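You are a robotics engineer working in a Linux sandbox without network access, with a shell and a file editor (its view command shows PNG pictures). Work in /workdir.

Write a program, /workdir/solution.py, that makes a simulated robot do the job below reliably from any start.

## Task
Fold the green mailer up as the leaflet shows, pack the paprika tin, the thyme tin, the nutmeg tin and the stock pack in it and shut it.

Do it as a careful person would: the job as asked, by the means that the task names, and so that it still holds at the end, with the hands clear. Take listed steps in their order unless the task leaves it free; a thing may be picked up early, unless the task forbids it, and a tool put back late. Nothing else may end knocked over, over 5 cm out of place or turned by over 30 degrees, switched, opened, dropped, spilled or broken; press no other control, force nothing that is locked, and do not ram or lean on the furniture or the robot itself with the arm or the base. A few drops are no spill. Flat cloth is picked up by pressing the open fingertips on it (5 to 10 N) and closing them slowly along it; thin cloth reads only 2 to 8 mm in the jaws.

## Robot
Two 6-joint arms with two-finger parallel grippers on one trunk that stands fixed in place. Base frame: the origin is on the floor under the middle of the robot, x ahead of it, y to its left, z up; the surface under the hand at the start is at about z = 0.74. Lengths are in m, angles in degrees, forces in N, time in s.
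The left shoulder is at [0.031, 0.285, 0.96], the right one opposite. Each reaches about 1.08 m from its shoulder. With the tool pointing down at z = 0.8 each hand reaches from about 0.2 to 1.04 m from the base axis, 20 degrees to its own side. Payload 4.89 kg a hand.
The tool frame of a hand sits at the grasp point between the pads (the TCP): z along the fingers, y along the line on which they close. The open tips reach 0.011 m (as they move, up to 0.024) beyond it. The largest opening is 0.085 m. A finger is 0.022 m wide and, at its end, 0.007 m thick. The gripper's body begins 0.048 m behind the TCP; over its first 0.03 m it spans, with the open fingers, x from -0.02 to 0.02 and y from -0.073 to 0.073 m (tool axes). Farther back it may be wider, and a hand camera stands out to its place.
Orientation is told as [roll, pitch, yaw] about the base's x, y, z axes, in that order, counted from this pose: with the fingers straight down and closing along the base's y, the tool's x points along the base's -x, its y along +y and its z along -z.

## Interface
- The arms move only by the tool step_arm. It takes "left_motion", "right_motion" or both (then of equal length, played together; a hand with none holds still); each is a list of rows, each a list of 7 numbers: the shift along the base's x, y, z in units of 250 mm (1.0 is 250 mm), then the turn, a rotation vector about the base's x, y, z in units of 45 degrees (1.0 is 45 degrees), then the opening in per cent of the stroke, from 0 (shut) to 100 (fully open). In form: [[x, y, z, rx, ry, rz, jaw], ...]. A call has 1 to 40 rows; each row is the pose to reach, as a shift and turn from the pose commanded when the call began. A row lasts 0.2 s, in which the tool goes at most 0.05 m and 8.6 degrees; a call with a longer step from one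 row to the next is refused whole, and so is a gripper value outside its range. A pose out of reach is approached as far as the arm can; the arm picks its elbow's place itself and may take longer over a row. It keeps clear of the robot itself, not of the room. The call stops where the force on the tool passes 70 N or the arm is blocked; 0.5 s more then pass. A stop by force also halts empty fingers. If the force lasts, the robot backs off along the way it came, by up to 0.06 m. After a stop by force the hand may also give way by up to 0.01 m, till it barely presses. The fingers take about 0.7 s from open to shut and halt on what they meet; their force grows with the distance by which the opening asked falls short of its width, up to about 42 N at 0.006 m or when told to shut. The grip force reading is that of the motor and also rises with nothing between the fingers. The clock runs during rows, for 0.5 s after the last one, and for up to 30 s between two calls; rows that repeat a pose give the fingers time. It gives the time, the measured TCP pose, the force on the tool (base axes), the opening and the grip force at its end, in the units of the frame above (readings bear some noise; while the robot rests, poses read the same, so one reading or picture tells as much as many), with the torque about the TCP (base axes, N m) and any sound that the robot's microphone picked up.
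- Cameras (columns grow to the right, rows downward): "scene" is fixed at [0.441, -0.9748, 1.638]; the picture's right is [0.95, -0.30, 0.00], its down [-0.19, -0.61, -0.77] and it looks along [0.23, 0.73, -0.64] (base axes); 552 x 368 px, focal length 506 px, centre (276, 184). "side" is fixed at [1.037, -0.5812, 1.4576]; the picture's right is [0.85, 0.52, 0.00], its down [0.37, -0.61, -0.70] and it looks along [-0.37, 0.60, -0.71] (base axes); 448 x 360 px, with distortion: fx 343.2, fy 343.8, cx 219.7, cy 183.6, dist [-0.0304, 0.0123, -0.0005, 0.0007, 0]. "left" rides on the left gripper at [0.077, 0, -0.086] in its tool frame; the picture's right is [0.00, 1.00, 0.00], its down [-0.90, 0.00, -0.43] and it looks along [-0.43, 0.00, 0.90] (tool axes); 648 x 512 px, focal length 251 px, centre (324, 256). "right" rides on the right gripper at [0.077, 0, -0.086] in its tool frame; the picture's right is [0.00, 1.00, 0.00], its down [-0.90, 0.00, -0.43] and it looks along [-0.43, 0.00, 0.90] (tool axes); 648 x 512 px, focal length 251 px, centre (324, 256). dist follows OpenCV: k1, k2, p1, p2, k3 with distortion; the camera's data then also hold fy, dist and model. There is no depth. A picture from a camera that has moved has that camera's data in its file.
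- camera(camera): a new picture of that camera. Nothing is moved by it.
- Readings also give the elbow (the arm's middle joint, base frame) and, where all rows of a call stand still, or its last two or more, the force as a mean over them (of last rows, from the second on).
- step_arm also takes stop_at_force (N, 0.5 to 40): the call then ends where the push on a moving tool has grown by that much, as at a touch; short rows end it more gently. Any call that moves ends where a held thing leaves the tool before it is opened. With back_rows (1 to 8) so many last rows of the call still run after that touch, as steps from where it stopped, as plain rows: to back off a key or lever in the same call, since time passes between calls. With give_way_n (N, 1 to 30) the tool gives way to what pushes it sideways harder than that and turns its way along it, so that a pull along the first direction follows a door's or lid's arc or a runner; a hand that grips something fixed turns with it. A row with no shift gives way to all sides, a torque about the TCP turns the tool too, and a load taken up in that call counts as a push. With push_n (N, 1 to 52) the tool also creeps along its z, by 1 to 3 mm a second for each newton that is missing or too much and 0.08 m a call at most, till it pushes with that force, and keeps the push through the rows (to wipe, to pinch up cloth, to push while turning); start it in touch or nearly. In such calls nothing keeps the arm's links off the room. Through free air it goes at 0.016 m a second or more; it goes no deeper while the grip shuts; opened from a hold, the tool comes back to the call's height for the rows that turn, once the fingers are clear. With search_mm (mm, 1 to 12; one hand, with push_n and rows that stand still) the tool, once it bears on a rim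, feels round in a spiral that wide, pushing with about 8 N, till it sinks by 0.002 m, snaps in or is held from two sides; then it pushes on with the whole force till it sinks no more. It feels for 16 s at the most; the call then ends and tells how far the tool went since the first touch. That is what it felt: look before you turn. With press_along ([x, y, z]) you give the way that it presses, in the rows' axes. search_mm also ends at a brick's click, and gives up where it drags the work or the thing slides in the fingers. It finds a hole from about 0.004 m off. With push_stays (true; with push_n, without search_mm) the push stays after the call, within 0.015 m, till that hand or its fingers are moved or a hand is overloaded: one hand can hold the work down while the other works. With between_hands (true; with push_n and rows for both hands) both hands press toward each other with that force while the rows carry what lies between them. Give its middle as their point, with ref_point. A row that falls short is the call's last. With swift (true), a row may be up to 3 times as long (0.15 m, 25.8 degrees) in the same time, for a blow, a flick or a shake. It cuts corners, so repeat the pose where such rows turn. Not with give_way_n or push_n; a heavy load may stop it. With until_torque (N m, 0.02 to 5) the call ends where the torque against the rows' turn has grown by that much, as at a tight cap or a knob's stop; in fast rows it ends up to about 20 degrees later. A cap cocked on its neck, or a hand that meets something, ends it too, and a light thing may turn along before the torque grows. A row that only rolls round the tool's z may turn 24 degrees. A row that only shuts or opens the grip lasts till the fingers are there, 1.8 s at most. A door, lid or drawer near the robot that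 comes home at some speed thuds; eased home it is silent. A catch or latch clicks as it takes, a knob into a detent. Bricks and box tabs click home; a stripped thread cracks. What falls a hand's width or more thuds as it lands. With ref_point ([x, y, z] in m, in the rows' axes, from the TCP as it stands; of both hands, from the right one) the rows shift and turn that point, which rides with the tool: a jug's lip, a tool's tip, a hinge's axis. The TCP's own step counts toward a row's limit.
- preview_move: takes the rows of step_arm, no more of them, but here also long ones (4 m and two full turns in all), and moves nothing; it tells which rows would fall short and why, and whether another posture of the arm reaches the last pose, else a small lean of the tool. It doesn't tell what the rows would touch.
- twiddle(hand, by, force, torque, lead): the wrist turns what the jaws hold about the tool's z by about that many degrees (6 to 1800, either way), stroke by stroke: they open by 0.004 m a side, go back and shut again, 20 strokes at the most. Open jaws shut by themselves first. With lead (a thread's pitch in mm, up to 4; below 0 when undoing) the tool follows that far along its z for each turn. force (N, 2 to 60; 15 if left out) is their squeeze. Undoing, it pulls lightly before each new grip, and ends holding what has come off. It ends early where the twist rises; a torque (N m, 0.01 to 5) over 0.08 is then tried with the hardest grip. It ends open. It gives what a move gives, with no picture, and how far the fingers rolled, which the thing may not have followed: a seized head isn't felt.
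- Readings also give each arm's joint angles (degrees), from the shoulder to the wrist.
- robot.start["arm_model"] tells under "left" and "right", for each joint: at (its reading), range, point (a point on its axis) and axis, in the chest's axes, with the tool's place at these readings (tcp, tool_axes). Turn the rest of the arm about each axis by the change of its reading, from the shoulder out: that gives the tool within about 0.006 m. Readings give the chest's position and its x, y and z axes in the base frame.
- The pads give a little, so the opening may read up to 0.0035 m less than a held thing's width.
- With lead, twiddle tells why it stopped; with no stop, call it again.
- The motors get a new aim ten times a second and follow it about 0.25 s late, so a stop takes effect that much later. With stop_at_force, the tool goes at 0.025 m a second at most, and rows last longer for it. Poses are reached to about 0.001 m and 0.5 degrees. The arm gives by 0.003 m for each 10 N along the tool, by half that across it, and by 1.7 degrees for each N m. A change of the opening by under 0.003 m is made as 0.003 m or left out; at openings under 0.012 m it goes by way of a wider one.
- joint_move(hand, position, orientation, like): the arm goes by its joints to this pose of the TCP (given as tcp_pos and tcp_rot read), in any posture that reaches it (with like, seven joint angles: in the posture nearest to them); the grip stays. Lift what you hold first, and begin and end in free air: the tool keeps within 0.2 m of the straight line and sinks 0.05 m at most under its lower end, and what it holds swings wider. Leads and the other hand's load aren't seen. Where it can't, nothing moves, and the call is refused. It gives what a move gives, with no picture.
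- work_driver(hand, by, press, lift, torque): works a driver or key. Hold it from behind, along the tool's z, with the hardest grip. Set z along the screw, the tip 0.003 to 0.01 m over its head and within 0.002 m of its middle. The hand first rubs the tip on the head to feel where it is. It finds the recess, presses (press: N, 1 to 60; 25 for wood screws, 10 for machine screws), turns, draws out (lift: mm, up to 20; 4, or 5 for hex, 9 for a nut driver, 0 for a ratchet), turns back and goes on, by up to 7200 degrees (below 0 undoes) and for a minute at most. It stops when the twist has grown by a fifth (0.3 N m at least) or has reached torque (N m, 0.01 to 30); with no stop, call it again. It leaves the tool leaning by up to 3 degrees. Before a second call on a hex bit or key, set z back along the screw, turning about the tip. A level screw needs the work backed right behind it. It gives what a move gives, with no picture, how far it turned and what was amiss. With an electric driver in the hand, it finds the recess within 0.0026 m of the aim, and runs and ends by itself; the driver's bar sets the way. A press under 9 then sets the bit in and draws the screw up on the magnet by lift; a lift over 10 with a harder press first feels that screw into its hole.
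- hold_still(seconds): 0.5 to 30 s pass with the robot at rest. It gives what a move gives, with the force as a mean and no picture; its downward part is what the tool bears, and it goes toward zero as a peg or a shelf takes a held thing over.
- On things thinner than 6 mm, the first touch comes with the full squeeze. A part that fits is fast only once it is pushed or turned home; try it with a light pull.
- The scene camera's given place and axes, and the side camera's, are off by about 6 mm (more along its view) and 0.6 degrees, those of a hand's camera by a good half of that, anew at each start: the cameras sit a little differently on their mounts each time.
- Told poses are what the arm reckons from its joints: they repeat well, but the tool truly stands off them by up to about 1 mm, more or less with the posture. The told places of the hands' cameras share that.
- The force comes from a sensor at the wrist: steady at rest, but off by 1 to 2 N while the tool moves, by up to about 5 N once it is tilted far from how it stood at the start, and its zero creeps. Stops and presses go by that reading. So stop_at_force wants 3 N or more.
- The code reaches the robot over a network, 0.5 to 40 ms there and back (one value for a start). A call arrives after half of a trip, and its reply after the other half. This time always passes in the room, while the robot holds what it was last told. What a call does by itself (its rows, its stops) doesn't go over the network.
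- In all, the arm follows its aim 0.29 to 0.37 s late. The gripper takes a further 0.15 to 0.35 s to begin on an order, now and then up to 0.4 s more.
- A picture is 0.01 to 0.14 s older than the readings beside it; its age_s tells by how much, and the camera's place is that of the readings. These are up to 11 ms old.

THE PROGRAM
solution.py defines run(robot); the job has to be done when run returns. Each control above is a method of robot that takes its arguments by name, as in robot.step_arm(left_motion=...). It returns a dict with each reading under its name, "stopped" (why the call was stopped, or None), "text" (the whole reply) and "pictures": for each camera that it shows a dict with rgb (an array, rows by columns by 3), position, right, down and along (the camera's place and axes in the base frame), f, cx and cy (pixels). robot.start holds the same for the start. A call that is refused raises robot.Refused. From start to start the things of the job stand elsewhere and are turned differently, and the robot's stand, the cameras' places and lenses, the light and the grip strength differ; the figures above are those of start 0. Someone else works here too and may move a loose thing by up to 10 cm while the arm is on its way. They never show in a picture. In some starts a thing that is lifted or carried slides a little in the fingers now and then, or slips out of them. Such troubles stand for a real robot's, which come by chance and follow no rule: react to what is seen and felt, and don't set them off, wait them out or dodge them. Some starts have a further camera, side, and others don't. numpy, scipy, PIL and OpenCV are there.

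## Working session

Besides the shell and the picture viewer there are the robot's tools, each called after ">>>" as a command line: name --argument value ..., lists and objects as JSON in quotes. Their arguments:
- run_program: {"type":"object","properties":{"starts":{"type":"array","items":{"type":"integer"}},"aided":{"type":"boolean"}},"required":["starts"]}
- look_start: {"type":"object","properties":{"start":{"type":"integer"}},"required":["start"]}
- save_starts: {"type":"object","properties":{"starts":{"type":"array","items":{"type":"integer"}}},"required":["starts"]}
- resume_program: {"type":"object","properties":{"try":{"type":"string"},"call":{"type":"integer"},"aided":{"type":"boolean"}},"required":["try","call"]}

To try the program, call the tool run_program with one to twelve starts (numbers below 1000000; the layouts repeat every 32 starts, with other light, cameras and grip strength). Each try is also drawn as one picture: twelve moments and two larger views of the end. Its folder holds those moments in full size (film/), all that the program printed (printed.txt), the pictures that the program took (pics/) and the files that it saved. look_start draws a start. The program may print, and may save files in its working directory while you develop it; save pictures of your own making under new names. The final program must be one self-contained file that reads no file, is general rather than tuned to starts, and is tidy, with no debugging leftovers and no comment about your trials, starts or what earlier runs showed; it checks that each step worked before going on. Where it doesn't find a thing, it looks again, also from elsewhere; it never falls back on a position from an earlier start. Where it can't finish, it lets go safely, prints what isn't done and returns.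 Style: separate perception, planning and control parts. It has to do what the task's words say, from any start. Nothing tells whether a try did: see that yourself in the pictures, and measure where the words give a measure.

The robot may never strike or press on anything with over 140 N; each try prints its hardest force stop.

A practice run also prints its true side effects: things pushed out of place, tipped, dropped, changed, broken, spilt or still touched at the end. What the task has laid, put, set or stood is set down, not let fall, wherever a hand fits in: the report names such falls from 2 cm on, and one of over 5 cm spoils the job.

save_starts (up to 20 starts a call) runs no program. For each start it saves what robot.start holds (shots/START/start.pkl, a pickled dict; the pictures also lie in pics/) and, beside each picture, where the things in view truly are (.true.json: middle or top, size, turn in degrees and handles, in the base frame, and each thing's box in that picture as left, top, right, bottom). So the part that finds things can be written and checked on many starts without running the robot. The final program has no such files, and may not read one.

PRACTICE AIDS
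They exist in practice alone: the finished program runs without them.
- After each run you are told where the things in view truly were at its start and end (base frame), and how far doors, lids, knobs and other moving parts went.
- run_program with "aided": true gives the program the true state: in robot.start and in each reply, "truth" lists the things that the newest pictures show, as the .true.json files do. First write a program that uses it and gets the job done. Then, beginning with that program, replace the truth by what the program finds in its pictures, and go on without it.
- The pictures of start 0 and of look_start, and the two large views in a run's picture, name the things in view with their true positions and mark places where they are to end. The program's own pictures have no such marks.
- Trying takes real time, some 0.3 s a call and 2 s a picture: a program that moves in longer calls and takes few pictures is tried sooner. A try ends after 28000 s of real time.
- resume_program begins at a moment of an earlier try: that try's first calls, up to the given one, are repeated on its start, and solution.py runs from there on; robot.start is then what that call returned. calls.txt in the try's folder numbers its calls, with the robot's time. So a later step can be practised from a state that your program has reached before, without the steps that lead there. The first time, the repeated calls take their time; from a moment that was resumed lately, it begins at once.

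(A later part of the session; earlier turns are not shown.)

```bash
cd /workdir && cat src/1_geometry.py src/2_perception.py
```

```text
"""Fold a roll-end mailer, pack three tins and a stock pack in it and shut it.

Lengths are in mm, angles in degrees and forces in N. The table frame has x to the robot's right,
y away from it and z up from the table top. The mailer's frame lies in the middle of its floor,
with y toward the lid. A side is -1 (left) or +1 (right), for the mailer and for the hands alike.
"""
from dataclasses import dataclass, field, replace

import cv2
import numpy as np
from scipy.optimize import least_squares
from scipy.spatial.transform import Rotation

# ======================================================================================
# Geometry
# ======================================================================================

LEFT, RIGHT = -1, 1
SIDES = (LEFT, RIGHT)
NAME = {LEFT: "left", RIGHT: "right"}
X, Y, Z = np.eye(3)
TABLE_HEIGHT = 740.0
BASE_TO_TABLE = np.array([[0.0, -1, 0], [1, 0, 0], [0, 0, 1]])
OPEN = 85.0
CARD = 3.0


class Failure(Exception):
    """A step could not be brought to its end."""


def vec(*values):
    return np.array(values, float)


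def cos_sin(angle):
    return vec(np.cos(np.radians(angle)), np.sin(np.radians(angle)))


def turn(axis, angle):
    return cv2.Rodrigues(np.asarray(axis, float) * np.radians(angle))[0]


def wrap(angle, period=360):
    return (angle + period / 2) % period - period / 2


def table_point(base_point):
    return BASE_TO_TABLE @ (1000 * np.asarray(base_point, float)) - TABLE_HEIGHT * Z


def tip_reach(opening):
    """How far the fingertips stand beyond the TCP at this opening."""
    return np.sqrt(57.5**2 - (opening / 2 - 5.7) ** 2) - 33.2


def attitude(spin=0.0, right=0.0, back=0.0):
    """Tool axes: upright with the jaws along x and the camera in front, then spun and leant."""
    upright = np.array([[0.0, -1, 0], [-1, 0, 0], [0, 0, -1]])
    return turn(X, -back) @ turn(Y, right) @ turn(Z, spin) @ upright


@dataclass(frozen=True)
class Frame:
    """A place and a turn on the table top."""

    x: float = 0.0
    y: float = 0.0
    yaw: float = 0.0

    @property
    def axes(self):
        return turn(Z, self.yaw)

    @property
    def origin(self):
        return vec(self.x, self.y, 0)

    def outward(self, points):
        return np.asarray(points, float) @ self.axes.T + self.origin

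    def inward(self, points):
        return (np.asarray(points, float) - self.origin) @ self.axes


# ---- The die-cut blank ----------------------------------------------------------------

@dataclass(frozen=True)
class Panel:
    """A convex piece of the flat blank; a positive fold about its crease raises it."""

    outline: list
    parent: str = None
    crease: tuple = None
    axis: tuple = None


def blank_pattern():
    def band(half_width, start, end):
        return [(-half_width, start), (half_width, start), (half_width, end), (-half_width, end)]

    tuck = [(88, 231.5), (88, 266), (83, 278), (70, 284)]
    panels = {
        "floor": Panel(band(103.3, -59, 59)),
        "front wall": Panel(band(100, -117, -59), "floor", (0, -59), (-1, 0)),
        "back wall": Panel(band(100, 59, 117), "floor", (0, 59), (1, 0)),
        "lid": Panel(band(92, 117, 231.5), "back wall", (0, 117), (1, 0)),
        "tuck": Panel(tuck + [(-x, y) for x, y in tuck[::-1]], "lid", (0, 231.5), (1, 0)),
    }
    ear = [(100, 63), (151, 63), (155, 67), (155, 100), (132, 113), (100, 115)]
    flaps = {
        "front ear": ("front wall", [(x, -y) for x, y in ear]),
        "back ear": ("back wall", ear),
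        "outer wall": ("floor", [(103.3, -60), (161.4, -60), (161.4, 60), (103.3, 60)]),
        "wall top": ("outer wall", [(161.4, -56), (168.1, -56), (168.1, 56), (161.4, 56)]),
        "inner wall": ("wall top", [(168.1, -56), (224.5, -53.5), (224.5, 53.5), (168.1, 56)]),
        "wing": ("lid", [(92, 120), (104, 123), (114, 130), (126, 144), (141, 168), (141, 208), (92, 225)]),
    }
    for side in SIDES:
        for name, (parent, outline) in flaps.items():
            outline = [(side * x, y) for x, y in outline]
            parent = part(side, parent) if parent in flaps else parent
            panels[part(side, name)] = Panel(outline, parent, (outline[0][0], 0), (0, -side))
    return panels


def part(side, name):
    return f"{NAME[side]} {name}"


PANELS = blank_pattern()


@dataclass(frozen=True)
class Mailer:
    """Where the mailer lies and how far each crease is folded."""

    frame: Frame = Frame()
    folds: dict = field(default_factory=dict)

    def fold(self, name):
        return self.folds.get(name, 0.0)

    def folded(self, changes):
        return replace(self, folds={**self.folds, **changes})

    def placements(self):
        """For each panel, the rotation and shift that take it from the pattern to the table frame."""
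        placed = {"floor": (self.frame.axes, self.frame.origin + CARD / 2 * Z)}
        for name, panel in PANELS.items():
            if panel.parent:
                rotation, shift = placed[panel.parent]
                own, crease = turn((*panel.axis, 0), self.fold(name)), vec(*panel.crease, 0)
                placed[name] = (rotation @ own, rotation @ (crease - own @ crease) + shift)
        return placed

    def corners(self):
        """The corners of each panel's slab."""
        return [np.array([(x, y, z) for x, y in PANELS[name].outline for z in (-CARD / 2, CARD / 2)])
                @ rotation.T + shift for name, (rotation, shift) in self.placements().items()]


# ---- The things to pack ---------------------------------------------------------------

STOCK = "stock pack"
HUES = {"paprika tin": (-22, 12), "nutmeg tin": (13, 31), STOCK: (34, 58), "thyme tin": (-105, -50)}
TIN_SIZE, STOCK_SIZE = vec(48, 48, 20), vec(64, 32, 19)


@dataclass(frozen=True)
class Thing:
    """A tin or the stock pack, whose long side lies along its frame's x."""

    name: str
    frame: Frame

    @property
    def size(self):
        return STOCK_SIZE if self.name == STOCK else TIN_SIZE

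    @property
    def place(self):
        return vec(self.frame.x, self.frame.y)

    def corners(self, foot=0.0):
        if self.name == STOCK:
            rim = [self.size[:2] / 2 * signs for signs in ((1, 1), (-1, 1), (-1, -1), (1, -1))]
        else:
            rim = [self.size[0] / 2 * cos_sin(angle) for angle in range(0, 360, 12)]
        return self.frame.outward([(*point, foot + z) for z in (0, self.size[2]) for point in rim])


# ======================================================================================
# Perception
# ======================================================================================

# The part of a hand camera's picture that the open gripper hides, in units of the focal length.
GRIPPER_SHADOW = [(0, 0.65), (0.41, 0.65), (0.28, 0.35), (0.29, 0.12), (0.51, 0.12), (0.66, 0.35),
                  (0.94, 0.44), (1.6, 0.95), (1.6, 1.5), (0, 1.5)]


class View:
    """One picture of a hand camera. Its trim corrects how that camera sits on its mount."""

    def __init__(self, side, picture, trim):
        self.side, self.trim = side, trim
        self.position = table_point(picture["position"])
        self.axes = np.array([picture[key] for key in ("right", "down", "along")]) @ BASE_TO_TABLE.T
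        self.focal = vec(picture["f"], picture.get("fy", picture["f"]))
        self.middle = vec(picture["cx"], picture["cy"]) - 0.5
        self.distortion = picture.get("dist")
        rgb = cv2.GaussianBlur(np.asarray(picture["rgb"], np.float32), (0, 0), 0.6)
        self.clear = np.zeros(rgb.shape[:2], np.float32)
        self.clear[3:-3, 3:-3] = 1
        for side in SIDES:
            shadow = np.array(GRIPPER_SHADOW) * (side, 1) * self.focal + self.middle
            cv2.fillPoly(self.clear, [np.round(shadow).astype(np.int32)], 0)
        self.rgb = self._balanced(rgb)
        red, green, blue = cv2.split(self.rgb)
        self.excess = np.minimum(green - red, 4 * (green - blue) + 20)
        self.tint = self.excess / (green + red + 20)
        self.green = np.clip((self.tint - 0.1) / 0.12, 0, 1)

    def _balanced(self, rgb):
        """The picture with the colour cast of its bright, pale parts taken out."""
        pixels = rgb[::4, ::4][self.clear[::4, ::4] > 0]
        pale = pixels[pixels.min(axis=1) >= np.percentile(pixels.min(axis=1), 70)]
        white = np.median(pale, axis=0) + 1
        return rgb * (white.mean() / white)

    @property
    def eye(self):
        return self.position + self.trim[:3] @ self.axes

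    def project(self, points):
        axes = cv2.Rodrigues(np.radians(self.trim[3:]))[0] @ self.axes
        local = (np.asarray(points, float) - self.eye) @ axes.T
        flat = local[..., :2] / np.maximum(local[..., 2:], 1.0)
        if self.distortion is not None:
            k1, k2, p1, p2, k3 = self.distortion
            x, y = np.clip(flat[..., 0], -2, 2), np.clip(flat[..., 1], -2, 2)
            r2 = x * x + y * y
            radial = 1 + r2 * (k1 + r2 * (k2 + r2 * k3))
            flat = np.stack([x * radial + 2 * p1 * x * y + p2 * (r2 + 2 * x * x),
                             y * radial + 2 * p2 * x * y + p1 * (r2 + 2 * y * y)], axis=-1)
        return np.clip(flat * self.focal + self.middle, -5000, 5000)

    def hue_mask(self, name):
        """The pixels that have the colour of this thing."""
        hue, _, value = cv2.split(cv2.cvtColor(self.rgb, cv2.COLOR_RGB2HSV))
        vivid = (value - self.rgb.min(axis=2)) / (value + 25) > 0.3
        low, high = HUES[name]
        return (vivid & (wrap(hue) > low) & (wrap(hue) < high)) * self.clear


def sample(image, pixels):
    """The image's values at a two-dimensional array of pixel places; 0 outside of it."""
    return cv2.remap(image, pixels.astype(np.float32), None, cv2.INTER_LINEAR)


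def table_grid(xs, ys, z=0.0):
    x, y = np.meshgrid(xs, ys)
    return np.stack([x, y, np.full(x.shape, z)], axis=-1)


def fused(views, images, points, default=0.0):
    """The mean of the images at these points, over the views that show them."""
    total, weight = 0.2 * default, 0.2
    for view, image in zip(views, images):
        pixels = view.project(points)
        seen = sample(view.clear, pixels)
        total, weight = total + seen * sample(image, pixels), weight + seen
    return total / weight


# ---- The table's front edge -----------------------------------------------------------

def find_table_edge(views):
    """A frame on the table's front edge: the straight line where the floor gives way to the top."""
    xs, ys = np.arange(-450.0, 451, 10), np.arange(380.0, 700)
    best_score, best = 0.03, None
    for yaw in np.arange(-4, 4.1, 0.25):
        points = Frame(yaw=yaw).outward(table_grid(xs, ys))
        steps = []
        for view in views:
            pixels = view.project(points)
            usable = cv2.erode(sample(view.clear * (view.green < 0.3), pixels), np.ones((17, 1))) > 0.99
            light = np.log(sample(view.rgb.min(axis=2), pixels) + 10)
            kernel = np.float32([[-1], [-1], [-2], [-3], [-4], [0], [4], [3], [2], [1], [1]]) / 11
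            steps.append(np.where(usable, np.clip(cv2.filter2D(light, -1, kernel), -0.4, 0.4), np.nan))
        steps = np.hstack(steps)
        scores = np.nansum(steps, axis=1) / (np.isfinite(steps).sum(axis=1) + 40)
        if scores.max() > best_score:
            best_score, best = scores.max(), (ys[scores.argmax()], yaw)
    return best and Frame(0.0, best[0] / cos_sin(best[1])[0], best[1])


# ---- The mailer -----------------------------------------------------------------------

def half_planes(outline):
    """Outward normals and offsets of a convex outline's sides."""
    corners = np.array(outline, float)
    normals = (np.roll(corners, -1, axis=0) - corners)[:, ::-1] * (1, -1)
    normals /= np.linalg.norm(normals, axis=1, keepdims=True)
    normals *= np.sign(np.sum(normals * (corners - corners.mean(axis=0)), axis=1, keepdims=True))
    return normals, np.sum(normals * corners, axis=1)


BOUNDS = [half_planes(panel.outline) for panel in PANELS.values()]


def within(index, points, margin=0.0):
    normals, offsets = BOUNDS[index]
    return np.all(points[..., :2] @ normals.T < offsets + margin, axis=-1)


def rim_samples(spacing=6.0):
    """Points along all panels' rims: panel number, place, outward normal, and whether the rim is cut."""
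    owners, places, normals = [], [], []
    for index, panel in enumerate(PANELS.values()):
        corners = np.array(panel.outline, float)
        for start, end, normal in zip(corners, np.roll(corners, -1, axis=0), BOUNDS[index][0]):
            count = max(1, round(np.linalg.norm(end - start) / spacing))
            for share in (np.arange(count) + 0.5) / count:
                owners.append(index)
                places.append((*(start + share * (end - start)), 0))
                normals.append((*normal, 0))
    places, normals = np.array(places), np.array(normals)
    creased = np.any([within(index, places + 0.8 * normals) for index in range(len(PANELS))], axis=0)
    return np.array(owners), places, normals, ~creased


RIM_OWNER, RIM_PLACE, RIM_NORMAL, RIM_CUT = rim_samples()


def stacked_placements(mailer):
    placed = mailer.placements()
    return np.array([placed[name][0] for name in PANELS]), np.array([placed[name][1] for name in PANELS])


def place_points(placements, owners, points):
    rotations, shifts = placements
    return np.einsum("nij,nj->ni", rotations[owners], points) + shifts[owners]


@dataclass
class Rim:
    """The rim points at which a view should show green giving way to another colour."""

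    view: View
    owners: np.ndarray
    points: np.ndarray
    normals: np.ndarray
    seen_at: np.ndarray = None
    found: np.ndarray = None

    def misses(self, placements):
        """How far, in pixels, the model's rim lies from the rim that was seen."""
        pixels = self.view.project(place_points(placements, self.owners, self.points))
        return np.sum((pixels - self.seen_at) * self.normals, axis=1)[self.found]


def visible_rim(mailer, view):
    rotations, shifts = placements = stacked_placements(mailer)
    eyes = np.einsum("nji,nj->ni", rotations, view.eye - shifts)
    points = RIM_PLACE + np.outer(np.sign(eyes[RIM_OWNER, 2]), CARD / 2 * Z)
    places = place_points(placements, RIM_OWNER, points)
    pixels = view.project(places)
    along = view.project(place_points(placements, RIM_OWNER, points + np.cross(Z, RIM_NORMAL))) - pixels
    across = view.project(place_points(placements, RIM_OWNER, points + RIM_NORMAL)) - pixels
    normals = along[:, ::-1] * (1, -1) / (np.linalg.norm(along, axis=1, keepdims=True) + 1e-9)
    normals *= np.sign(np.sum(normals * across, axis=1, keepdims=True))

    sight = eyes[RIM_OWNER] - points
    distance = np.linalg.norm(sight, axis=1)
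    usable = np.abs(sight[:, 2]) > 0.12 * distance
    for index, eye in enumerate(eyes):
        local = (places - shifts[index]) @ rotations[index]
        beyond = local[:, 2] * eye[2] < 0
        crossing = local + (eye - local) * (local[:, 2:] / (local[:, 2:] - eye[2] + 1e-9))
        usable &= ~(beyond & within(index, crossing, 1.5) & (RIM_OWNER != index))

    silhouette = np.zeros(view.clear.shape, np.uint8)
    for corners in mailer.corners():
        cv2.fillConvexPoly(silhouette, cv2.convexHull(np.round(view.project(corners)).astype(np.int32)), 1)
    on_outline = sample(silhouette, (pixels + 3.5 * normals)[None])[0] == 0
    cut_width = CARD * np.sum(sight * RIM_NORMAL, axis=1) / distance**2 * view.focal[0]
    usable &= on_outline | (RIM_CUT & (cut_width > 1.0))
    usable &= sample(view.clear, pixels[None])[0] > 0.99
    return Rim(view, RIM_OWNER[usable], points[usable], normals[usable], pixels[usable])


def traced_rim(mailer, view, reach):
    """The visible rim, each point moved to the nearest end of the green within so many pixels."""
    rim = visible_rim(mailer, view)
    rim.found = np.zeros(len(rim.owners), bool)
    if len(rim.owners):
        offsets = np.arange(-reach - 3, reach + 3.1, 0.5)
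        pixels = rim.seen_at[:, None] + offsets[None, :, None] * rim.normals[:, None]
        tint, excess = sample(view.tint, pixels), sample(view.excess, pixels)
        inside = np.maximum(tint[:, 2:-10], tint[:, :-12])
        outside = np.min([tint[:, 8:-4], tint[:, 10:-2], tint[:, 12:]], axis=0)
        drop = excess[:, 4:-8] - excess[:, 8:-4]
        peak = (drop >= np.roll(drop, 1, axis=1)) & (drop >= np.roll(drop, -1, axis=1))
        peak[:, [0, -1]] = False
        ends = peak & (drop > 3) & (inside > 0.15) & (outside < 0.62 * inside)
        merit = ends * np.sqrt(np.abs(drop)) / (1 + (offsets[6:-6] / reach) ** 2)
        best, rows = np.clip(merit.argmax(axis=1), 1, drop.shape[1] - 2), np.arange(len(drop))
        before, top, after = (drop[rows, best + k] for k in (-1, 0, 1))
        shift = offsets[6:-6][best] + 0.25 * (after - before) / np.maximum(2 * top - before - after, 1e-3)
        rim.found = ends.any(axis=1)
        rim.seen_at = rim.seen_at + (shift * rim.found)[:, None] * rim.normals
    return rim


def rim_evidence(mailer, views, names=None, reach=2):
    """How many rim points of these panels the views bear out, and how many they should show."""
    wanted = [index for index, name in enumerate(PANELS) if names is None or name in names]
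    found = np.concatenate([rim.found[np.isin(rim.owners, wanted)]
                            for rim in (traced_rim(mailer, view, reach) for view in views)])
    return found.sum(), len(found)


def agreement(mailer, views, names=None):
    found, expected = rim_evidence(mailer, views, names)
    return found / (expected + 1)


def refine(mailer, views, creases=(), trims=(), reaches=(10, 6, 4, 3)):
    """Fit the mailer's place, these creases and, in place, these camera trims to the rims seen."""
    start = np.concatenate([[mailer.frame.x, mailer.frame.y, mailer.frame.yaw],
                            [mailer.fold(name) for name in creases], *trims])
    spread = np.concatenate([[20, 20, 10], np.full(len(creases), 6), *([4, 4, 4, 0.6, 0.6, 0.6] for _ in trims)])

    def unpack(values):
        for number, trim in enumerate(trims):
            trim[:] = values[3 + len(creases) + 6 * number:][:6]
        return Mailer(Frame(*values[:3]), {**mailer.folds, **dict(zip(creases, values[3:]))})

    def residuals(values, rims):
        placements = stacked_placements(unpack(values))
        return np.concatenate([rim.misses(placements) for rim in rims] + [0.5 * (values - start) / spread])

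    values = start
    for reach in reaches:
        rims = [traced_rim(unpack(values), view, reach) for view in views]
        values = least_squares(residuals, values, args=(rims,), loss="cauchy", f_scale=reach / 4,
                               x_scale=spread, max_nfev=12).x
    return unpack(values)


def carried_by(name):
    """This panel and all that hang on it."""
    return [name] + [child for other, panel in PANELS.items() if panel.parent == name for child in carried_by(other)]


def scan_crease(mailer, views, name, low, high):
    """The mailer with this crease at the fold, between low and high, that suits the views best."""
    def merit(fold):
        found, expected = rim_evidence(mailer.folded({name: fold}), views, carried_by(name), reach=3)
        return found - 0.45 * expected

    folds = np.arange(low, high + 1, 2.0 if len(carried_by(name)) > 3 else 4.0)
    merits = np.convolve([merit(fold) for fold in folds], [0.25, 0.5, 0.25], "same")
    return mailer.folded({name: float(folds[merits.argmax()])})


def search(mailer, views, span, yaw_span):
    """Look for the mailer, folded as it is, within these spans of its last place and turn."""
    lattice = table_grid(np.arange(-220.0, 221, 20), np.arange(-110.0, 281, 20)).reshape(-1, 3)
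    owners, spots = np.nonzero([within(index, lattice, -2) for index in range(len(PANELS))])
    body = place_points(stacked_placements(replace(mailer, frame=Frame())), owners, lattice[spots])
    greens = [cv2.GaussianBlur(view.green, (0, 0), 2) for view in views]

    def best_near(frame, span, step, yaw):
        offsets = np.arange(-span, span + 1, step)
        origins = table_grid(frame.x + offsets, frame.y + offsets).reshape(-1, 1, 3)
        cover = fused(views, greens, origins + body @ turn(Z, yaw).T, default=0.5).mean(axis=1)
        return cover.max(), Frame(*origins[cover.argmax(), 0, :2], wrap(yaw))

    def best_first(candidates):
        return [frame for _, frame in sorted(candidates, key=lambda candidate: -candidate[0])]

    yaws = mailer.frame.yaw + np.arange(-yaw_span, yaw_span + 1, 9)
    coarse = best_first(best_near(mailer.frame, span, 18, yaw) for yaw in yaws)[:5]
    fine = [best_first(best_near(frame, 16, 4, frame.yaw + more) for more in range(-6, 7, 2))[0] for frame in coarse]
    return max((refine(replace(mailer, frame=frame), views) for frame in fine), key=lambda fit: agreement(fit, views))


# ---- The things to pack ---------------------------------------------------------------

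def find_thing(name, views, xs, ys, foot=0.0):
    """The thing of this name as it lies within a region of the table, or None."""
    masks = [view.hue_mask(name) for view in views]
    grid = table_grid(np.arange(*xs, 4.0), np.arange(*ys, 4.0), foot + 14)
    share = fused(views, masks, grid).astype(np.float32)
    score = cv2.GaussianBlur(share, (0, 0), 2.5) - cv2.GaussianBlur(share, (0, 0), 12)
    if score.max() < 0.2:
        return None
    spot = grid.reshape(-1, 3)[score.argmax()]
    directions = np.array([cos_sin(angle) for angle in range(0, 360, 10)])
    outlines = [(view, blob_extents(view, mask, spot, directions)) for view, mask in zip(views, masks)]
    outlines = [(view, extents) for view, extents in outlines if extents is not None]
    if not outlines:
        return Thing(name, Frame(*spot[:2]))

    def residuals(values):
        corners = Thing(name, Frame(*values)).corners(foot)
        return np.concatenate([(view.project(corners) @ directions.T).max(axis=0) - extents
                               for view, extents in outlines])

    yaws = (-60, -15, 30, 75) if name == STOCK else (0,)
    fit = min((least_squares(residuals, [*spot[:2], yaw], loss="cauchy", f_scale=1.5, max_nfev=40) for yaw in yaws),
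              key=lambda result: result.cost)
    return Thing(name, Frame(*fit.x[:2], wrap(fit.x[2], 180) if name == STOCK else 0.0))


def blob_extents(view, mask, spot, directions):
    """How far the coloured blob at this spot reaches in each direction, or None if it is not all in view."""
    pixel = view.project(spot)
    radius = 24 * view.focal[0] / np.linalg.norm(spot - view.eye)
    ring = view.project(spot + 40 * np.c_[directions, np.zeros(len(directions))])
    if sample(view.clear, ring[None]).min() < 0.99:
        return None
    size = max(2, round(radius / 7))
    solid = cv2.morphologyEx(mask.astype(np.uint8), cv2.MORPH_CLOSE, np.ones((3, 3)))
    cores = cv2.morphologyEx(solid, cv2.MORPH_OPEN, np.ones((size, size)))
    _, labels, _, middles = cv2.connectedComponentsWithStats(cores)
    near = [label for label, middle in enumerate(middles) if label and np.linalg.norm(middle - pixel) < 1.1 * radius]
    rows, columns = np.nonzero(np.isin(labels, near))
    if len(rows) < 0.5 * radius**2:
        return None
    return (np.c_[columns, rows] @ directions.T).max(axis=0) + 0.3
```

```bash
cd /workdir && cat dev.py steps.py
```

```text
import numpy as np, cv2, time, pickle, builtins
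from scipy.spatial.transform import Rotation as Rot
np.set_printoptions(precision=1,suppress=True,linewidth=160)
_log=open('log.txt','w')
def print(*a): builtins.print(*a,file=_log,flush=True)
H=('left','right'); SIDE={'left':-1,'right':1}; HAND={-1:'left',1:'right'}
def V(*a): return np.array(a,float)
def rot(ax,deg): return Rot.from_rotvec(np.array(ax,float)/np.linalg.norm(ax)*np.radians(deg)).as_matrix()
X,Y,Z=np.eye(3)
def rpy(r,p,y): return Rot.from_euler('xyz',[r,p,y],degrees=True).as_matrix()@np.diag([-1.,1,-1])
def cs(a): return V(np.cos(np.radians(a)),np.sin(np.radians(a)))
def tipz(w): return -33.2+np.sqrt(57.5**2-(w/2-5.7)**2)
DOWN=np.array([[0,-1,0],[-1,0,0],[0,0,-1.]])   # camera toward the mailer's front, jaws along x
def ori(spin=0,lx=0,ly=0): return rot(X,-ly)@rot(Y,lx)@rot(Z,spin)@DOWN
class Arms:
    """all in mm, base frame"""
    def __init__(s,robot):
        s.r=robot; s.T={}; s.p={}; s.R={}; s.n=0; s.loose=set(); s.t0=time.time(); s.note(robot.start)
        for h in H: s.sync(h)
        s.w={h:min(85,max(0,robot.start[h+'_width']*1000)) for h in H}
        s.w={h:0 if w<1.5 else 85 if w>83 else w for h,w in s.w.items()}
        s.frame()
    def note(s,r):
        if 'left_tcp_pos' in r: s.last=r
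        for l in r.get('text','').split('\n'):
            if any(k in l.lower() for k in ('sound','click','thud','heard','crack')): print('   >>',l[:150],[k for k in r if 'sound' in k or 'hear' in k])
        if 'truth' in r:
            t=r['truth']; t=t['things'] if isinstance(t,dict) else t
            s.fresh=[x['name'].replace('green mailer ','') for x in t]
            for x in t: s.T[x['name'].replace('green mailer ','')]=x
    def sync(s,h): s.p[h]=np.array(s.last[h+'_tcp_pos'])*1000; s.R[h]=rpy(*s.last[h+'_tcp_rot'])
    def truth_frame(s):
        m=s.T['green mailer']; c=V(*m['centre'][:2],0.74)*1000; a=m['yaw']
        num=0;den=0
        for n,t in s.T.items():
            k={'left outer wall':(-103.3,0),'right outer wall':(103.3,0),'front wall':(0,-59),'back wall':(0,59)}.get(n)
            if k and n in s.fresh:
                d=(rot(Z,a).T@(V(*t['pivot'])*1000-c))[:2]; num+=k[0]*d[1]-k[1]*d[0]; den+=k[0]**2+k[1]**2
        return c,a+np.clip(np.degrees(num/(den+1e4)),-.5,.5)
    def frame(s): s.c,s.a=s.truth_frame(); s.M=rot(Z,s.a)
    def P(s,pt,R,w=0,ref=None):
        """pose with the tip's middle (or ref = (x,y,z from the tip) in tool axes) at the mailer point pt"""
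        o=V(0,0,tipz(w))+(0 if ref is None else V(*ref))
        return (s.c+s.M@(V(*pt)-R@o),s.M@R,w)
    def path(s,paths,v=40,wv=8,**kw):
        N=len(next(iter(paths.values()))); cur={h:(s.p[h],s.R[h],s.w[h]) for h in paths}; P={h:[] for h in paths}
        for i in range(N):
            n=1; seg={}
            for h in paths:
                p,R,j=paths[h][i]; p0,R0,j0=cur[h]
                p=p0 if p is None else np.array(p,float); R=R0 if R is None else R; j=j0 if j is None else j
                rv=Rot.from_matrix(R@R0.T).as_rotvec()
                n=int(max(n,np.ceil(np.linalg.norm(p-p0)/v),np.ceil(np.degrees(np.linalg.norm(rv))/wv))); seg[h]=(p0,R0,p-p0,rv,j); cur[h]=(p,R,j)
            for h in paths:
                p0,R0,d,rv,j=seg[h]
                P[h]+=[(p0+d*k/n,Rot.from_rotvec(rv*k/n).as_matrix()@R0,j) for k in range(1,n+1)]
        n=len(next(iter(P.values()))); a=0; again=0
        while a<n:
            args={h+'_motion':[[float(x) for x in(*((p-s.p[h])/250),*(Rot.from_matrix(R@s.R[h].T).as_rotvec(degrees=True)/45),j/.85)] for p,R,j in P[h][a:a+40]] for h in P}
            r=s.r.step_arm(**args,**kw); s.n+=1; s.note(r)
            for h in P: s.p[h],s.R[h],s.w[h]=P[h][a:a+40][-1]
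            if r['stopped']:
                for h in P: s.sync(h)
                if 'held thing left' in r['stopped'] and again<3:
                    print('   (left the tool)'); k=int(r['stopped'].split('row ')[1].split()[0])
                    return s.path({h:P[h][min(a+k-1,n-1):] for h in P},v=v,wv=wv,**kw)
                if 'changed by' not in r['stopped']: print('   stopped:',r['stopped'][:150])
                break
            for h in P:
                e=np.linalg.norm(s.p[h]-V(*r[h+'_tcp_pos'])*1000)
                if 'push_n' in kw or 'give_way_n' in kw: s.sync(h)
                elif h in s.loose: s.sync(h); s.loose.discard(h)
                elif e>9: print('   off by',h,round(e),r['text'][:200].replace('\n',' ')); s.sync(h)
            a+=40
        return r
    def go(s,h,*poses,**kw): return s.path({h:list(poses)},**kw)
    def shift(s,h,d,w=None,**kw): return s.go(h,(s.p[h]+s.M@V(*d),None,w),**kw)
    def jaw(s,h,w,n=3): return s.go(h,*[(None,None,w)]*n)
    def wait(s,t): r=s.r.hold_still(seconds=t); s.n+=1; s.note(r)
    def press(s,h,f): return s.go(h,(None,None,None),push_n=f,push_stays=True,press_along=[0,0,-1])
    def unpress(s,h,up=25): s.loose.add(h); return s.go(h,(s.p[h]-s.R[h][:,2]*up,None,None))
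    def cam(s,c):
        r=s.r.camera(camera=c); s.n+=1; s.note(r); return r['pictures'][c]
    def tip(s,h):
        r=s.last; return s.M.T@(V(*r[h+'_tcp_pos'])*1000+rpy(*r[h+'_tcp_rot'])@V(0,0,tipz(r[h+'_width']*1000))-s.c)
    def F(s,h): return s.M.T@s.last[h+'_force']
    def ang(s,k): return {''.join(w[0] for w in n.split()).upper():t.get('now') for n,t in s.T.items()}.get(k)
    def show(s,tag='',cam=None,only=None):
        r=s.last
        for c in (cam or '').split(): s.cam(c)
        ab=lambda n:''.join(w[0] for w in n.split()).upper(); f=lambda v:','.join('%.0f'%x for x in v)
        c,a=s.truth_frame(); m=s.T['green mailer']
        snd=[]
        print('#%d'%s.n,tag,'t%.0f'%r['time'],' '.join('%s(%s) F(%s) w%.0f'%(h[0],f(s.tip(h)),f(s.F(h)),r[h+'_width']*1000) for h in H),
          '| M(%s) %.1f%s'%(f((s.M.T@(c-s.c))[:2]),a-s.a,' tilt%s'%m['tilt'] if m['tilt'] else ''),
          ' '.join('%s=%.0f%s'%(ab(n),t['now'],'' if n in s.fresh else '?') for n,t in sorted(s.T.items()) if 'now' in t and s.changed(n,t['now'])))
    def changed(s,n,v):
        if not hasattr(s,'seen'): s.seen={}
        if abs(v-s.seen.get(n,0))<1.5: return False
        s.seen[n]=v; return True
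def hold(A,h,pt,R,w,f,high=80,low=13):
    A.go(h,A.P((*pt,high),R,w),A.P((*pt,low+3),R,w),A.P((*pt,low),R,w)); A.go(h,A.P((*pt,-4),R,w),v=2,stop_at_force=3); A.press(h,f)
def back(A):
    A.frame(); h='right'; tipc=(0,0,-5.5)
    R=ori(0,0,0); RW=ori(-90,70,0)
    A.path({'left':[A.P((-60,-104,60),R,0),A.P((-40,-104,10),R,0)],h:[A.P((170,150,90),ori(-45,35),0),A.P((115,252,40),RW,0,tipc)]})
    A.go('left',A.P((-40,-104,-4),R,0),v=3); A.show('seesaw')
    A.go(h,A.P((105,252,26),RW,0,tipc),A.P((66,252,26),RW,0,tipc),v=20); A.show('under')
    A.go('left',A.P((-40,-104,6),R,0),A.P((-40,-104,8),R,0),v=2); A.show('let go')
    R=ori(0,0,-25); A.go('left',A.P((-40,-95,40),R,85),A.P((-25,-10,45),R,85),A.P((-25,-10,25),R,85)); A.go('left',A.P((-25,-10,9),R,85),v=5); A.press('left',25); A.show('held')
    def out(a,r,x,spin,lx,ly):
        c,s=cs(a); return A.P((x,59+r*c+13*s,1.5+r*s-13*c),ori(spin,lx,ly),0,tipc)
    def lid(a): return out(a,194,66,np.interp(a,[15,90],[-90,0]),np.interp(a,[15,90],[70,50]),np.interp(a,[15,100],[0,5]))
    for aa in ((15,20,30),(40,50,60),(70,80,90,100,110)):
        A.go(h,*[lid(a) for a in aa],v=30); A.show('arc %d'%aa[-1])
    A.go(h,*[lid(a) for a in (90,70,55,45)]); A.show('released','side')
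    A.unpress('left'); A.shift('left',(0,0,50)); A.frame()
    hold(A,'left',(-150,-25),ori(-90,-35,0),45,35,100); A.show('held')
    A.go(h,*[lid(a) for a in (55,70,85,100,112,122)]); A.show('lid')
    A.go(h,out(122,190,55,0,40,10),out(121,100,30,0,35,10),out(118,47,-20,0,30,15),v=30); A.show('down')
    A.go(h,*[out(a,47,-20,0,30,10) for a in (130,140,148)],v=8); A.show('push')
    A.wait(6); A.show('dwell')
    A.go(h,*[out(a,47,-20,0,35,l) for a,l in ((130,10),(115,15),(100,22),(80,30))]); A.show('released','side')
    A.go(h,A.P((120,110,90),ori(0,40,15),0),A.P((230,80,120),ori(20,30,0),0),A.P((220,-100,110),ori(60,20,-10),0)); A.unpress('left'); A.shift('left',(0,0,70))
def front(A):
    A.frame()
    hold(A,'left',(-35,10),ori(0,-0,0),85,35,100); A.show('held')
    def out(a,r=50,x=55):
        c,s=cs(a); t=np.interp(a,[0,60,145],[45,45,25]); R=ori(90,20,-t)
        return A.P((x,-59-r*c-7*s,1.5+r*s-7*c),R,0,(0,0,-5.5))
    R=ori(90,20,-45)
    A.go('right',A.P((80,-160,60),R,0),A.P((55,-160,-25),R,0),A.P((55,-125,-25),R,0))
    A.go('right',A.P((55,-104,-20),R,0),A.P((55,-104,-5),R,0),v=8); A.show('up')
    A.go('right',*[out(b) for b in range(20,121,10)],v=12); A.show('push')
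    A.go('right',*[out(b) for b in (130,140,146,149)],v=12); A.show('push')
    A.wait(6); A.show('dwell')
    A.go('right',*[out(b) for b in range(135,60,-15)]); A.show('released','side')
def side_hold(A,s,f=35):
    h=HAND[-s]; A.frame(); hold(A,h,(-s*75,-8),ori(0,0,0),85,f,90,low=11)
def ear(A,s,e,top=153,z=20,dwell=5):
    h=HAND[s]
    def at(a,r=40,z=z):
        c,sn=cs(a); d=V(c,sn); n=V(sn,-c); q=V(100,-61)+r*d+(1.5+7*abs(n[0])+11*abs(n[1]))*n
        R=ori(0,s*np.interp(a,[70,120],[50,15]),np.interp(a,[25,60],[0,-22])) if e>0 else ori(0,s*np.interp(a,[30,120],[35,15]),0)
        return A.P((s*q[0],-e*q[1],z),R,0,(0,0,-4))
    R=ori(0,s*(50 if e>0 else 35),0)
    A.go(h,A.P((s*190,e*20,50),R,0),A.P((s*190,e*95,35),R,0),A.P((s*150,e*95,z),R,0))
    A.go(h,*[at(a) for a in range(-20,101,20)],v=25); A.show('ear 100')
    A.go(h,*[at(a) for a in np.linspace(100,top,5)[1:]],v=15); A.show('ear top')
    A.wait(dwell); A.show('dwell')
    A.go(h,*[at(a) for a in (135,115,95,75,60)]); A.show('ear back')
    A.shift(h,(s*30,0,10)); A.show('free',h)
TIPC=(0,0,-5.5)
def side(A,s):
    h=HAND[s]; A.frame(); R=ori(0,s*10,-35)
    def low(a,r=76):
        c,sn=cs(a); k=np.interp(a,[0,45,80],[14,16,11]); return A.P((s*(103.3+r*c+k*sn),-58,1.5+r*sn-k*c),R,0,TIPC)
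    A.go(h,A.P((s*180,-100,60),R,0),A.P((s*180,-95,-22),R,0,TIPC),A.P((s*180,-58,-22),R,0,TIPC)); A.show('under')
    A.go(h,low(0),low(10),low(20),v=8); A.show('20',h)
    A.go(h,low(35),low(50),v=14); A.show('50',h)
    A.go(h,low(65),low(80),v=14); A.show('80',h); A.wait(1)
    A.go(h,low(60),low(40),low(25),v=25); A.show('down')
    def B(p,lean): return A.P((s*p[0],0,p[1]),ori(0,s*lean,0),0,TIPC)
    def up(a,r): c,sn=cs(a); return V(103.3+r*c+8*sn,1.5+r*sn-8*c)
    def over(a,r=21): c,sn=cs(a); return V(103.3-r*sn+8*c,59.6+r*c+8*sn)
    A.go(h,A.P((s*240,-70,35),ori(0,s*20,-15),0),B((245,45),62),B((195,45),62)); A.show('behind',h)
    A.go(h,*[B(up(a,r),62) for a,r in ((42,76),(55,77),(68,78),(80,79),(90,79))],v=16); A.show('upright',h)
    A.go(h,*[B(over(a),l) for a,l in ((20,57),(40,50))],v=6); A.show('over',h)
    A.go(h,*[B(over(a),l) for a,l in ((60,42),(80,35))],v=6); A.show('over',h)
    A.go(h,*[B(over(a,23),l) for a,l in ((95,30),(105,28))],v=6); A.show('over',h)
    A.wait(2)
    A.go(h,B((88,80),35),B((115,84),48),B((150,72),58),B((195,45),65),v=25); A.show('released',h)
def roll(A,s,y=0):
    h=HAND[s]
    def VP(o,i,w=None):
        d=V(*i)-V(*o); g=np.linalg.norm(d); w=g if w is None else w
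        return A.P((s*(o[0]+i[0])/2,y,(o[1]+i[1])/2),ori(0,s*np.degrees(np.arctan2(d[1],-d[0])),0),w)
    A.go(h,*[VP((200,22),(181,66))]*4); A.show('ready')
    for o,i in (((160,22),(138,74)),((135,23),(106,82)),((113,24),(74,78))):
        A.go(h,VP(o,i),v=10); A.show('in %d'%i[0])
    for o,i in (((105.5,24),(56,62)),((105,24),(54.8,44.7)),((105,24),(62,31.3)),((105,24),(68,26)),((105,25),(76,26)),((105,26),(83,27)),((105,27),(89,27.5))):
        A.go(h,VP(o,i),VP(o,i),v=10); A.show('pinch %d'%i[0])
    A.go(h,*[VP((105,27.5),(95,27.5),0)]*3); A.show('shut')
    A.jaw(h,35); A.show('open'); A.shift(h,(0,0,70)); A.show('up',h)
def seat(A,s):
    h=HAND[s]; R=ori(0,s*10,0)
    A.go(h,A.P((s*100,0,80),ori(0,0,0),35),A.P((s*99,0,80),R,0),A.P((s*99,0,78),R,0),A.P((s*99,0,68),R,0))
    A.go(h,A.P((s*99,0,50),R,0),v=3,stop_at_force=18); A.show('seat')
    A.go(h,A.P((s*99,0,100),R,0)); A.show('up')
def roll2(A,s,y=0):
    h=HAND[s]
    def VP(o,i,w=None):
        d=V(*i)-V(*o); g=np.linalg.norm(d); w=g if w is None else w
        return A.P((s*(o[0]+i[0])/2,y,(o[1]+i[1])/2),ori(0,s*np.degrees(np.arctan2(d[1],-d[0])),0),w)
    def LP(i,lean,short=0):
        c,sn=cs(lean); g=(105-i[0]+max(0,-sn)*37.5)/c; p,R,w=VP((i[0]+g*c,i[1]-g*sn),i); return p,R,max(0,w-short)
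    A.go(h,*[VP((200,22),(181,66))]*4); A.show('ready')
    for o,i in (((160,22),(138,74)),((135,23),(106,82)),((113,24),(74,78)),((105.5,24),(54,62))):
        A.go(h,VP(o,i),v=10); A.show('in %d'%i[0])
    for i,l in (((50,42),20),((57,27),5),((66,18),-7),((74,14),-13),((79,14),-13)):
        A.go(h,LP(i,l),LP(i,l),v=10); A.show('pinch %d'%i[0])
    for i,l in (((82,15),-10),((85,17),-6),((89,19),-2),((93,20),2),((95,21),5)):
        A.go(h,LP(i,l,4),LP(i,l,4),v=10,wv=2); A.show('roll %d'%i[0])
    A.go(h,*[VP((105,21),(95,21),0)]*3); A.show('shut')
    A.jaw(h,35); A.show('open'); A.shift(h,(0,0,70)); A.show('up',h)
def carry(A,goal):
    A.frame(); R=ori(0)
    A.path({h:[A.P((SIDE[h]*160,-5,110),R,40),A.P((SIDE[h]*100,-5,100),R,40),A.P((SIDE[h]*100,-5,35),R,40)] for h in H})
    A.path({h:[A.P((SIDE[h]*100,-5,33),R,0)]*4 for h in H}); A.show('pinched')
    A.c=V(*goal,740); A.a=-90; A.M=rot(Z,-90)
    A.path({h:[A.P((SIDE[h]*100,-5,34),R,0),A.P((SIDE[h]*100,-5,33),R,0)] for h in H},v=20); A.show('moved')
    A.path({h:[(None,None,35)]*3 for h in H})
    A.path({h:[A.P((SIDE[h]*100,-5,100),R,35),A.P((SIDE[h]*230,-20,130),R,85)] for h in H}); A.frame(); A.show('carried')
def pack(A,name,at,tilt,push=None):
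    t=A.T[name]; c=V(*t['centre'])*1000; q=A.M.T@(c-A.c); h=HAND[1 if q[0]>0 else -1]; s=SIDE[h]
    wd=64 if 'stock' in name else 48; sp=0
    if wd==64: sp=(t['yaw']-A.a+90)%180-90
    R0=rot(Z,sp+1e-9)@ori(0,0,-tilt); R=ori(0,0,-tilt); w=min(85,wd+24)
    A.go(h,A.P((q[0],q[1],90),R0,w),A.P((q[0],q[1],40),R0,w)); p=A.P((q[0],q[1],7),R0,wd)
    A.go(h,(p[0],p[1],w),v=15); A.jaw(h,wd-4,4); A.show('grip '+name); print(A.last[h+'_gripper_force'])
    def at_(x,y,z,R=R): p=A.P((x,y,z),R,wd); return p[0],p[1],None
    A.go(h,at_(q[0],q[1],30,R0),at_(s*190,at[1],35),at_(s*170,at[1],80),at_(at[0],at[1],80),at_(at[0],at[1],20),v=30); A.show('over')
    A.go(h,at_(*at,9),v=3,stop_at_force=4); A.show('down')
    A.jaw(h,wd+6,3); A.go(h,at_(*at,85)); A.show('let go')
    if push:
        d=np.sign(push); x0=at[0]-d*(24+13+6); x1=push-d*(24+10)
        A.go(h,A.P((x0,at[1],85),R,0),A.P((x0,at[1],80),R,0),A.P((x0,at[1],11),R,0)); A.go(h,A.P((x1,at[1],11),R,0),v=8); A.go(h,A.P((x1-d*6,at[1],14),R,0),A.P((x1-d*6,at[1],90),R,0))
    A.go(h,A.P((s*230,-20,130),ori(0),85)); A.show('packed',h)
    print({n:(A.M.T@(V(*A.T[n]['centre'])*1000-A.c)) for n in ('paprika tin','thyme tin','nutmeg tin','stock pack')})
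def top_hold(A,s,f=30):
    h=HAND[s]; R=ori(0,s*40,0); P=lambda x,z:A.P((s*x,-25,z),R,0,TIPC)
    A.go(h,P(170,120),P(101,85),P(101,72)); A.go(h,P(101,58),v=2,stop_at_force=3); A.press(h,f); A.show('held')
def let_go(A,s):
    h=HAND[s]; A.unpress(h,30); A.go(h,A.P((s*200,-20,130),ori(0,s*30,0),None or 0))
def tuck(A,top=105,dwell=4):
    h='right'
    def at(g,w,x=58,r=30):
        c,sn=cs(g); return A.P((x,60-r*sn,174+r*c),ori(-90+g,90,0),w)
    A.go(h,A.P((230,20,170),ori(-45,45,0),50),at(0,50,170),at(0,50)); A.show('at tuck')
    A.go(h,*[at(0,0)]*4); A.show('pinched')
    for gg in ((10,20,30),(45,60),(75,90),(top,)):
        A.go(h,*[at(g,0) for g in gg],wv=5); A.show('tuck %d'%gg[-1])
    A.wait(dwell)
    A.go(h,*[at(g,0) for g in (90,75,62)],wv=5); A.show('back')
    A.go(h,*[at(62,30)]*3,at(62,30,170)); A.show('free','left side')
def wing(A,s,z=110,r=38,top=19,dwell=5):
    h=HAND[s]; R=ori(-s*90,s*70,0)
    def at(x,y,w=50): return A.P((s*x,y+w/2,z),R,w)     # (x, y): the front pad's tip edge
    A.go(h,A.P((s*220,60,150),ori(-s*70,s*60,0),50),at(200,80),at(124,80)); A.show('behind')
    def arc(a):
        c,sn=cs(a); k=np.interp(a,[0,60,100,130],[7,5,1,0]); return at(92+r*c+1.5*sn+np.interp(a,[0,60],[-6,2]),59-r*sn+1.5*c+k)
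    for aa in ((0,15,30),(45,60),(75,90),(105,120)):
        A.go(h,*[arc(a) for a in aa],v=8); A.show('wing %d'%aa[-1])
    for x,w in ((66,36),(60,26),(58,top)):
        A.go(h,*[at(x,61-w,w)]*3,v=8); A.show('pinch %d'%w)
    A.wait(dwell); A.show('dwell')
    A.go(h,*[at(60,28,40)]*2,at(75,25,50),at(110,25,50),at(190,25,50),v=20); A.show('free',h)
def shut(A,s):
    h=HAND[s]; H0=V(59,59.5)
    def VP(f,b,x=0):
        d=b-f; return A.P((x,*((f+b)/2)),ori(s*90,0,-np.degrees(np.arctan2(d[1],d[0]))),min(85,np.linalg.norm(d)))
    def lid(a,u): c,sn=cs(a); return H0+u*V(-c,sn)+1.5*V(sn,c)
    def tk(a,g,r): c,sn=cs(a); c2,s2=cs(a-g); return H0+114.5*V(-c,sn)+r*V(-c2,s2)+1.5*V(s2,c2)
    def free(b,lean=0): c,sn=cs(lean); return VP(b+85*V(-c,sn),b)
    A.go(h,A.P((s*170,30,230),ori(0,s*20,0),85),A.P((s*100,30,240),ori(s*60),85),free(V(72,235)),free(V(72,152))); A.show('behind')
    for aa in ((90,80,72),(66,),(60,),(52,45)):
        A.go(h,*[free(lid(a,90),np.interp(a,[45,80],[22,0])) for a in aa],v=8); A.show('lid %d'%aa[-1])
    for a,u,g,r in ((45,88,45,42),(45,86,60,42),(44,82,75,41),(42,78,90,38),(39,74,103,34),(34,68,112,30),(28,62,113,28),(22,60,110,24),(16,60,104,16)):
        A.go(h,*[VP(tk(a,g,r),lid(a,u))]*2,v=8,wv=5); A.show('fold %d %d'%(a,g))
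    A.go(h,*[free(lid(15,60))]*3); A.show('opened')
    A.go(h,free(lid(0,60)),v=3,stop_at_force=20); A.show('down')
    A.shift(h,(0,0,40)); A.show('up',h)
    R=ori(s*90); A.go(h,*[A.P((0,-45,90),R,0)]*3,A.P((0,-45,80),R,0)); A.go(h,A.P((0,-45,56),R,0),v=3,stop_at_force=20); A.show('pressed')
    A.shift(h,(0,0,60)); A.go(h,A.P((s*200,-20,150),ori(0,s*20,0),85))
```

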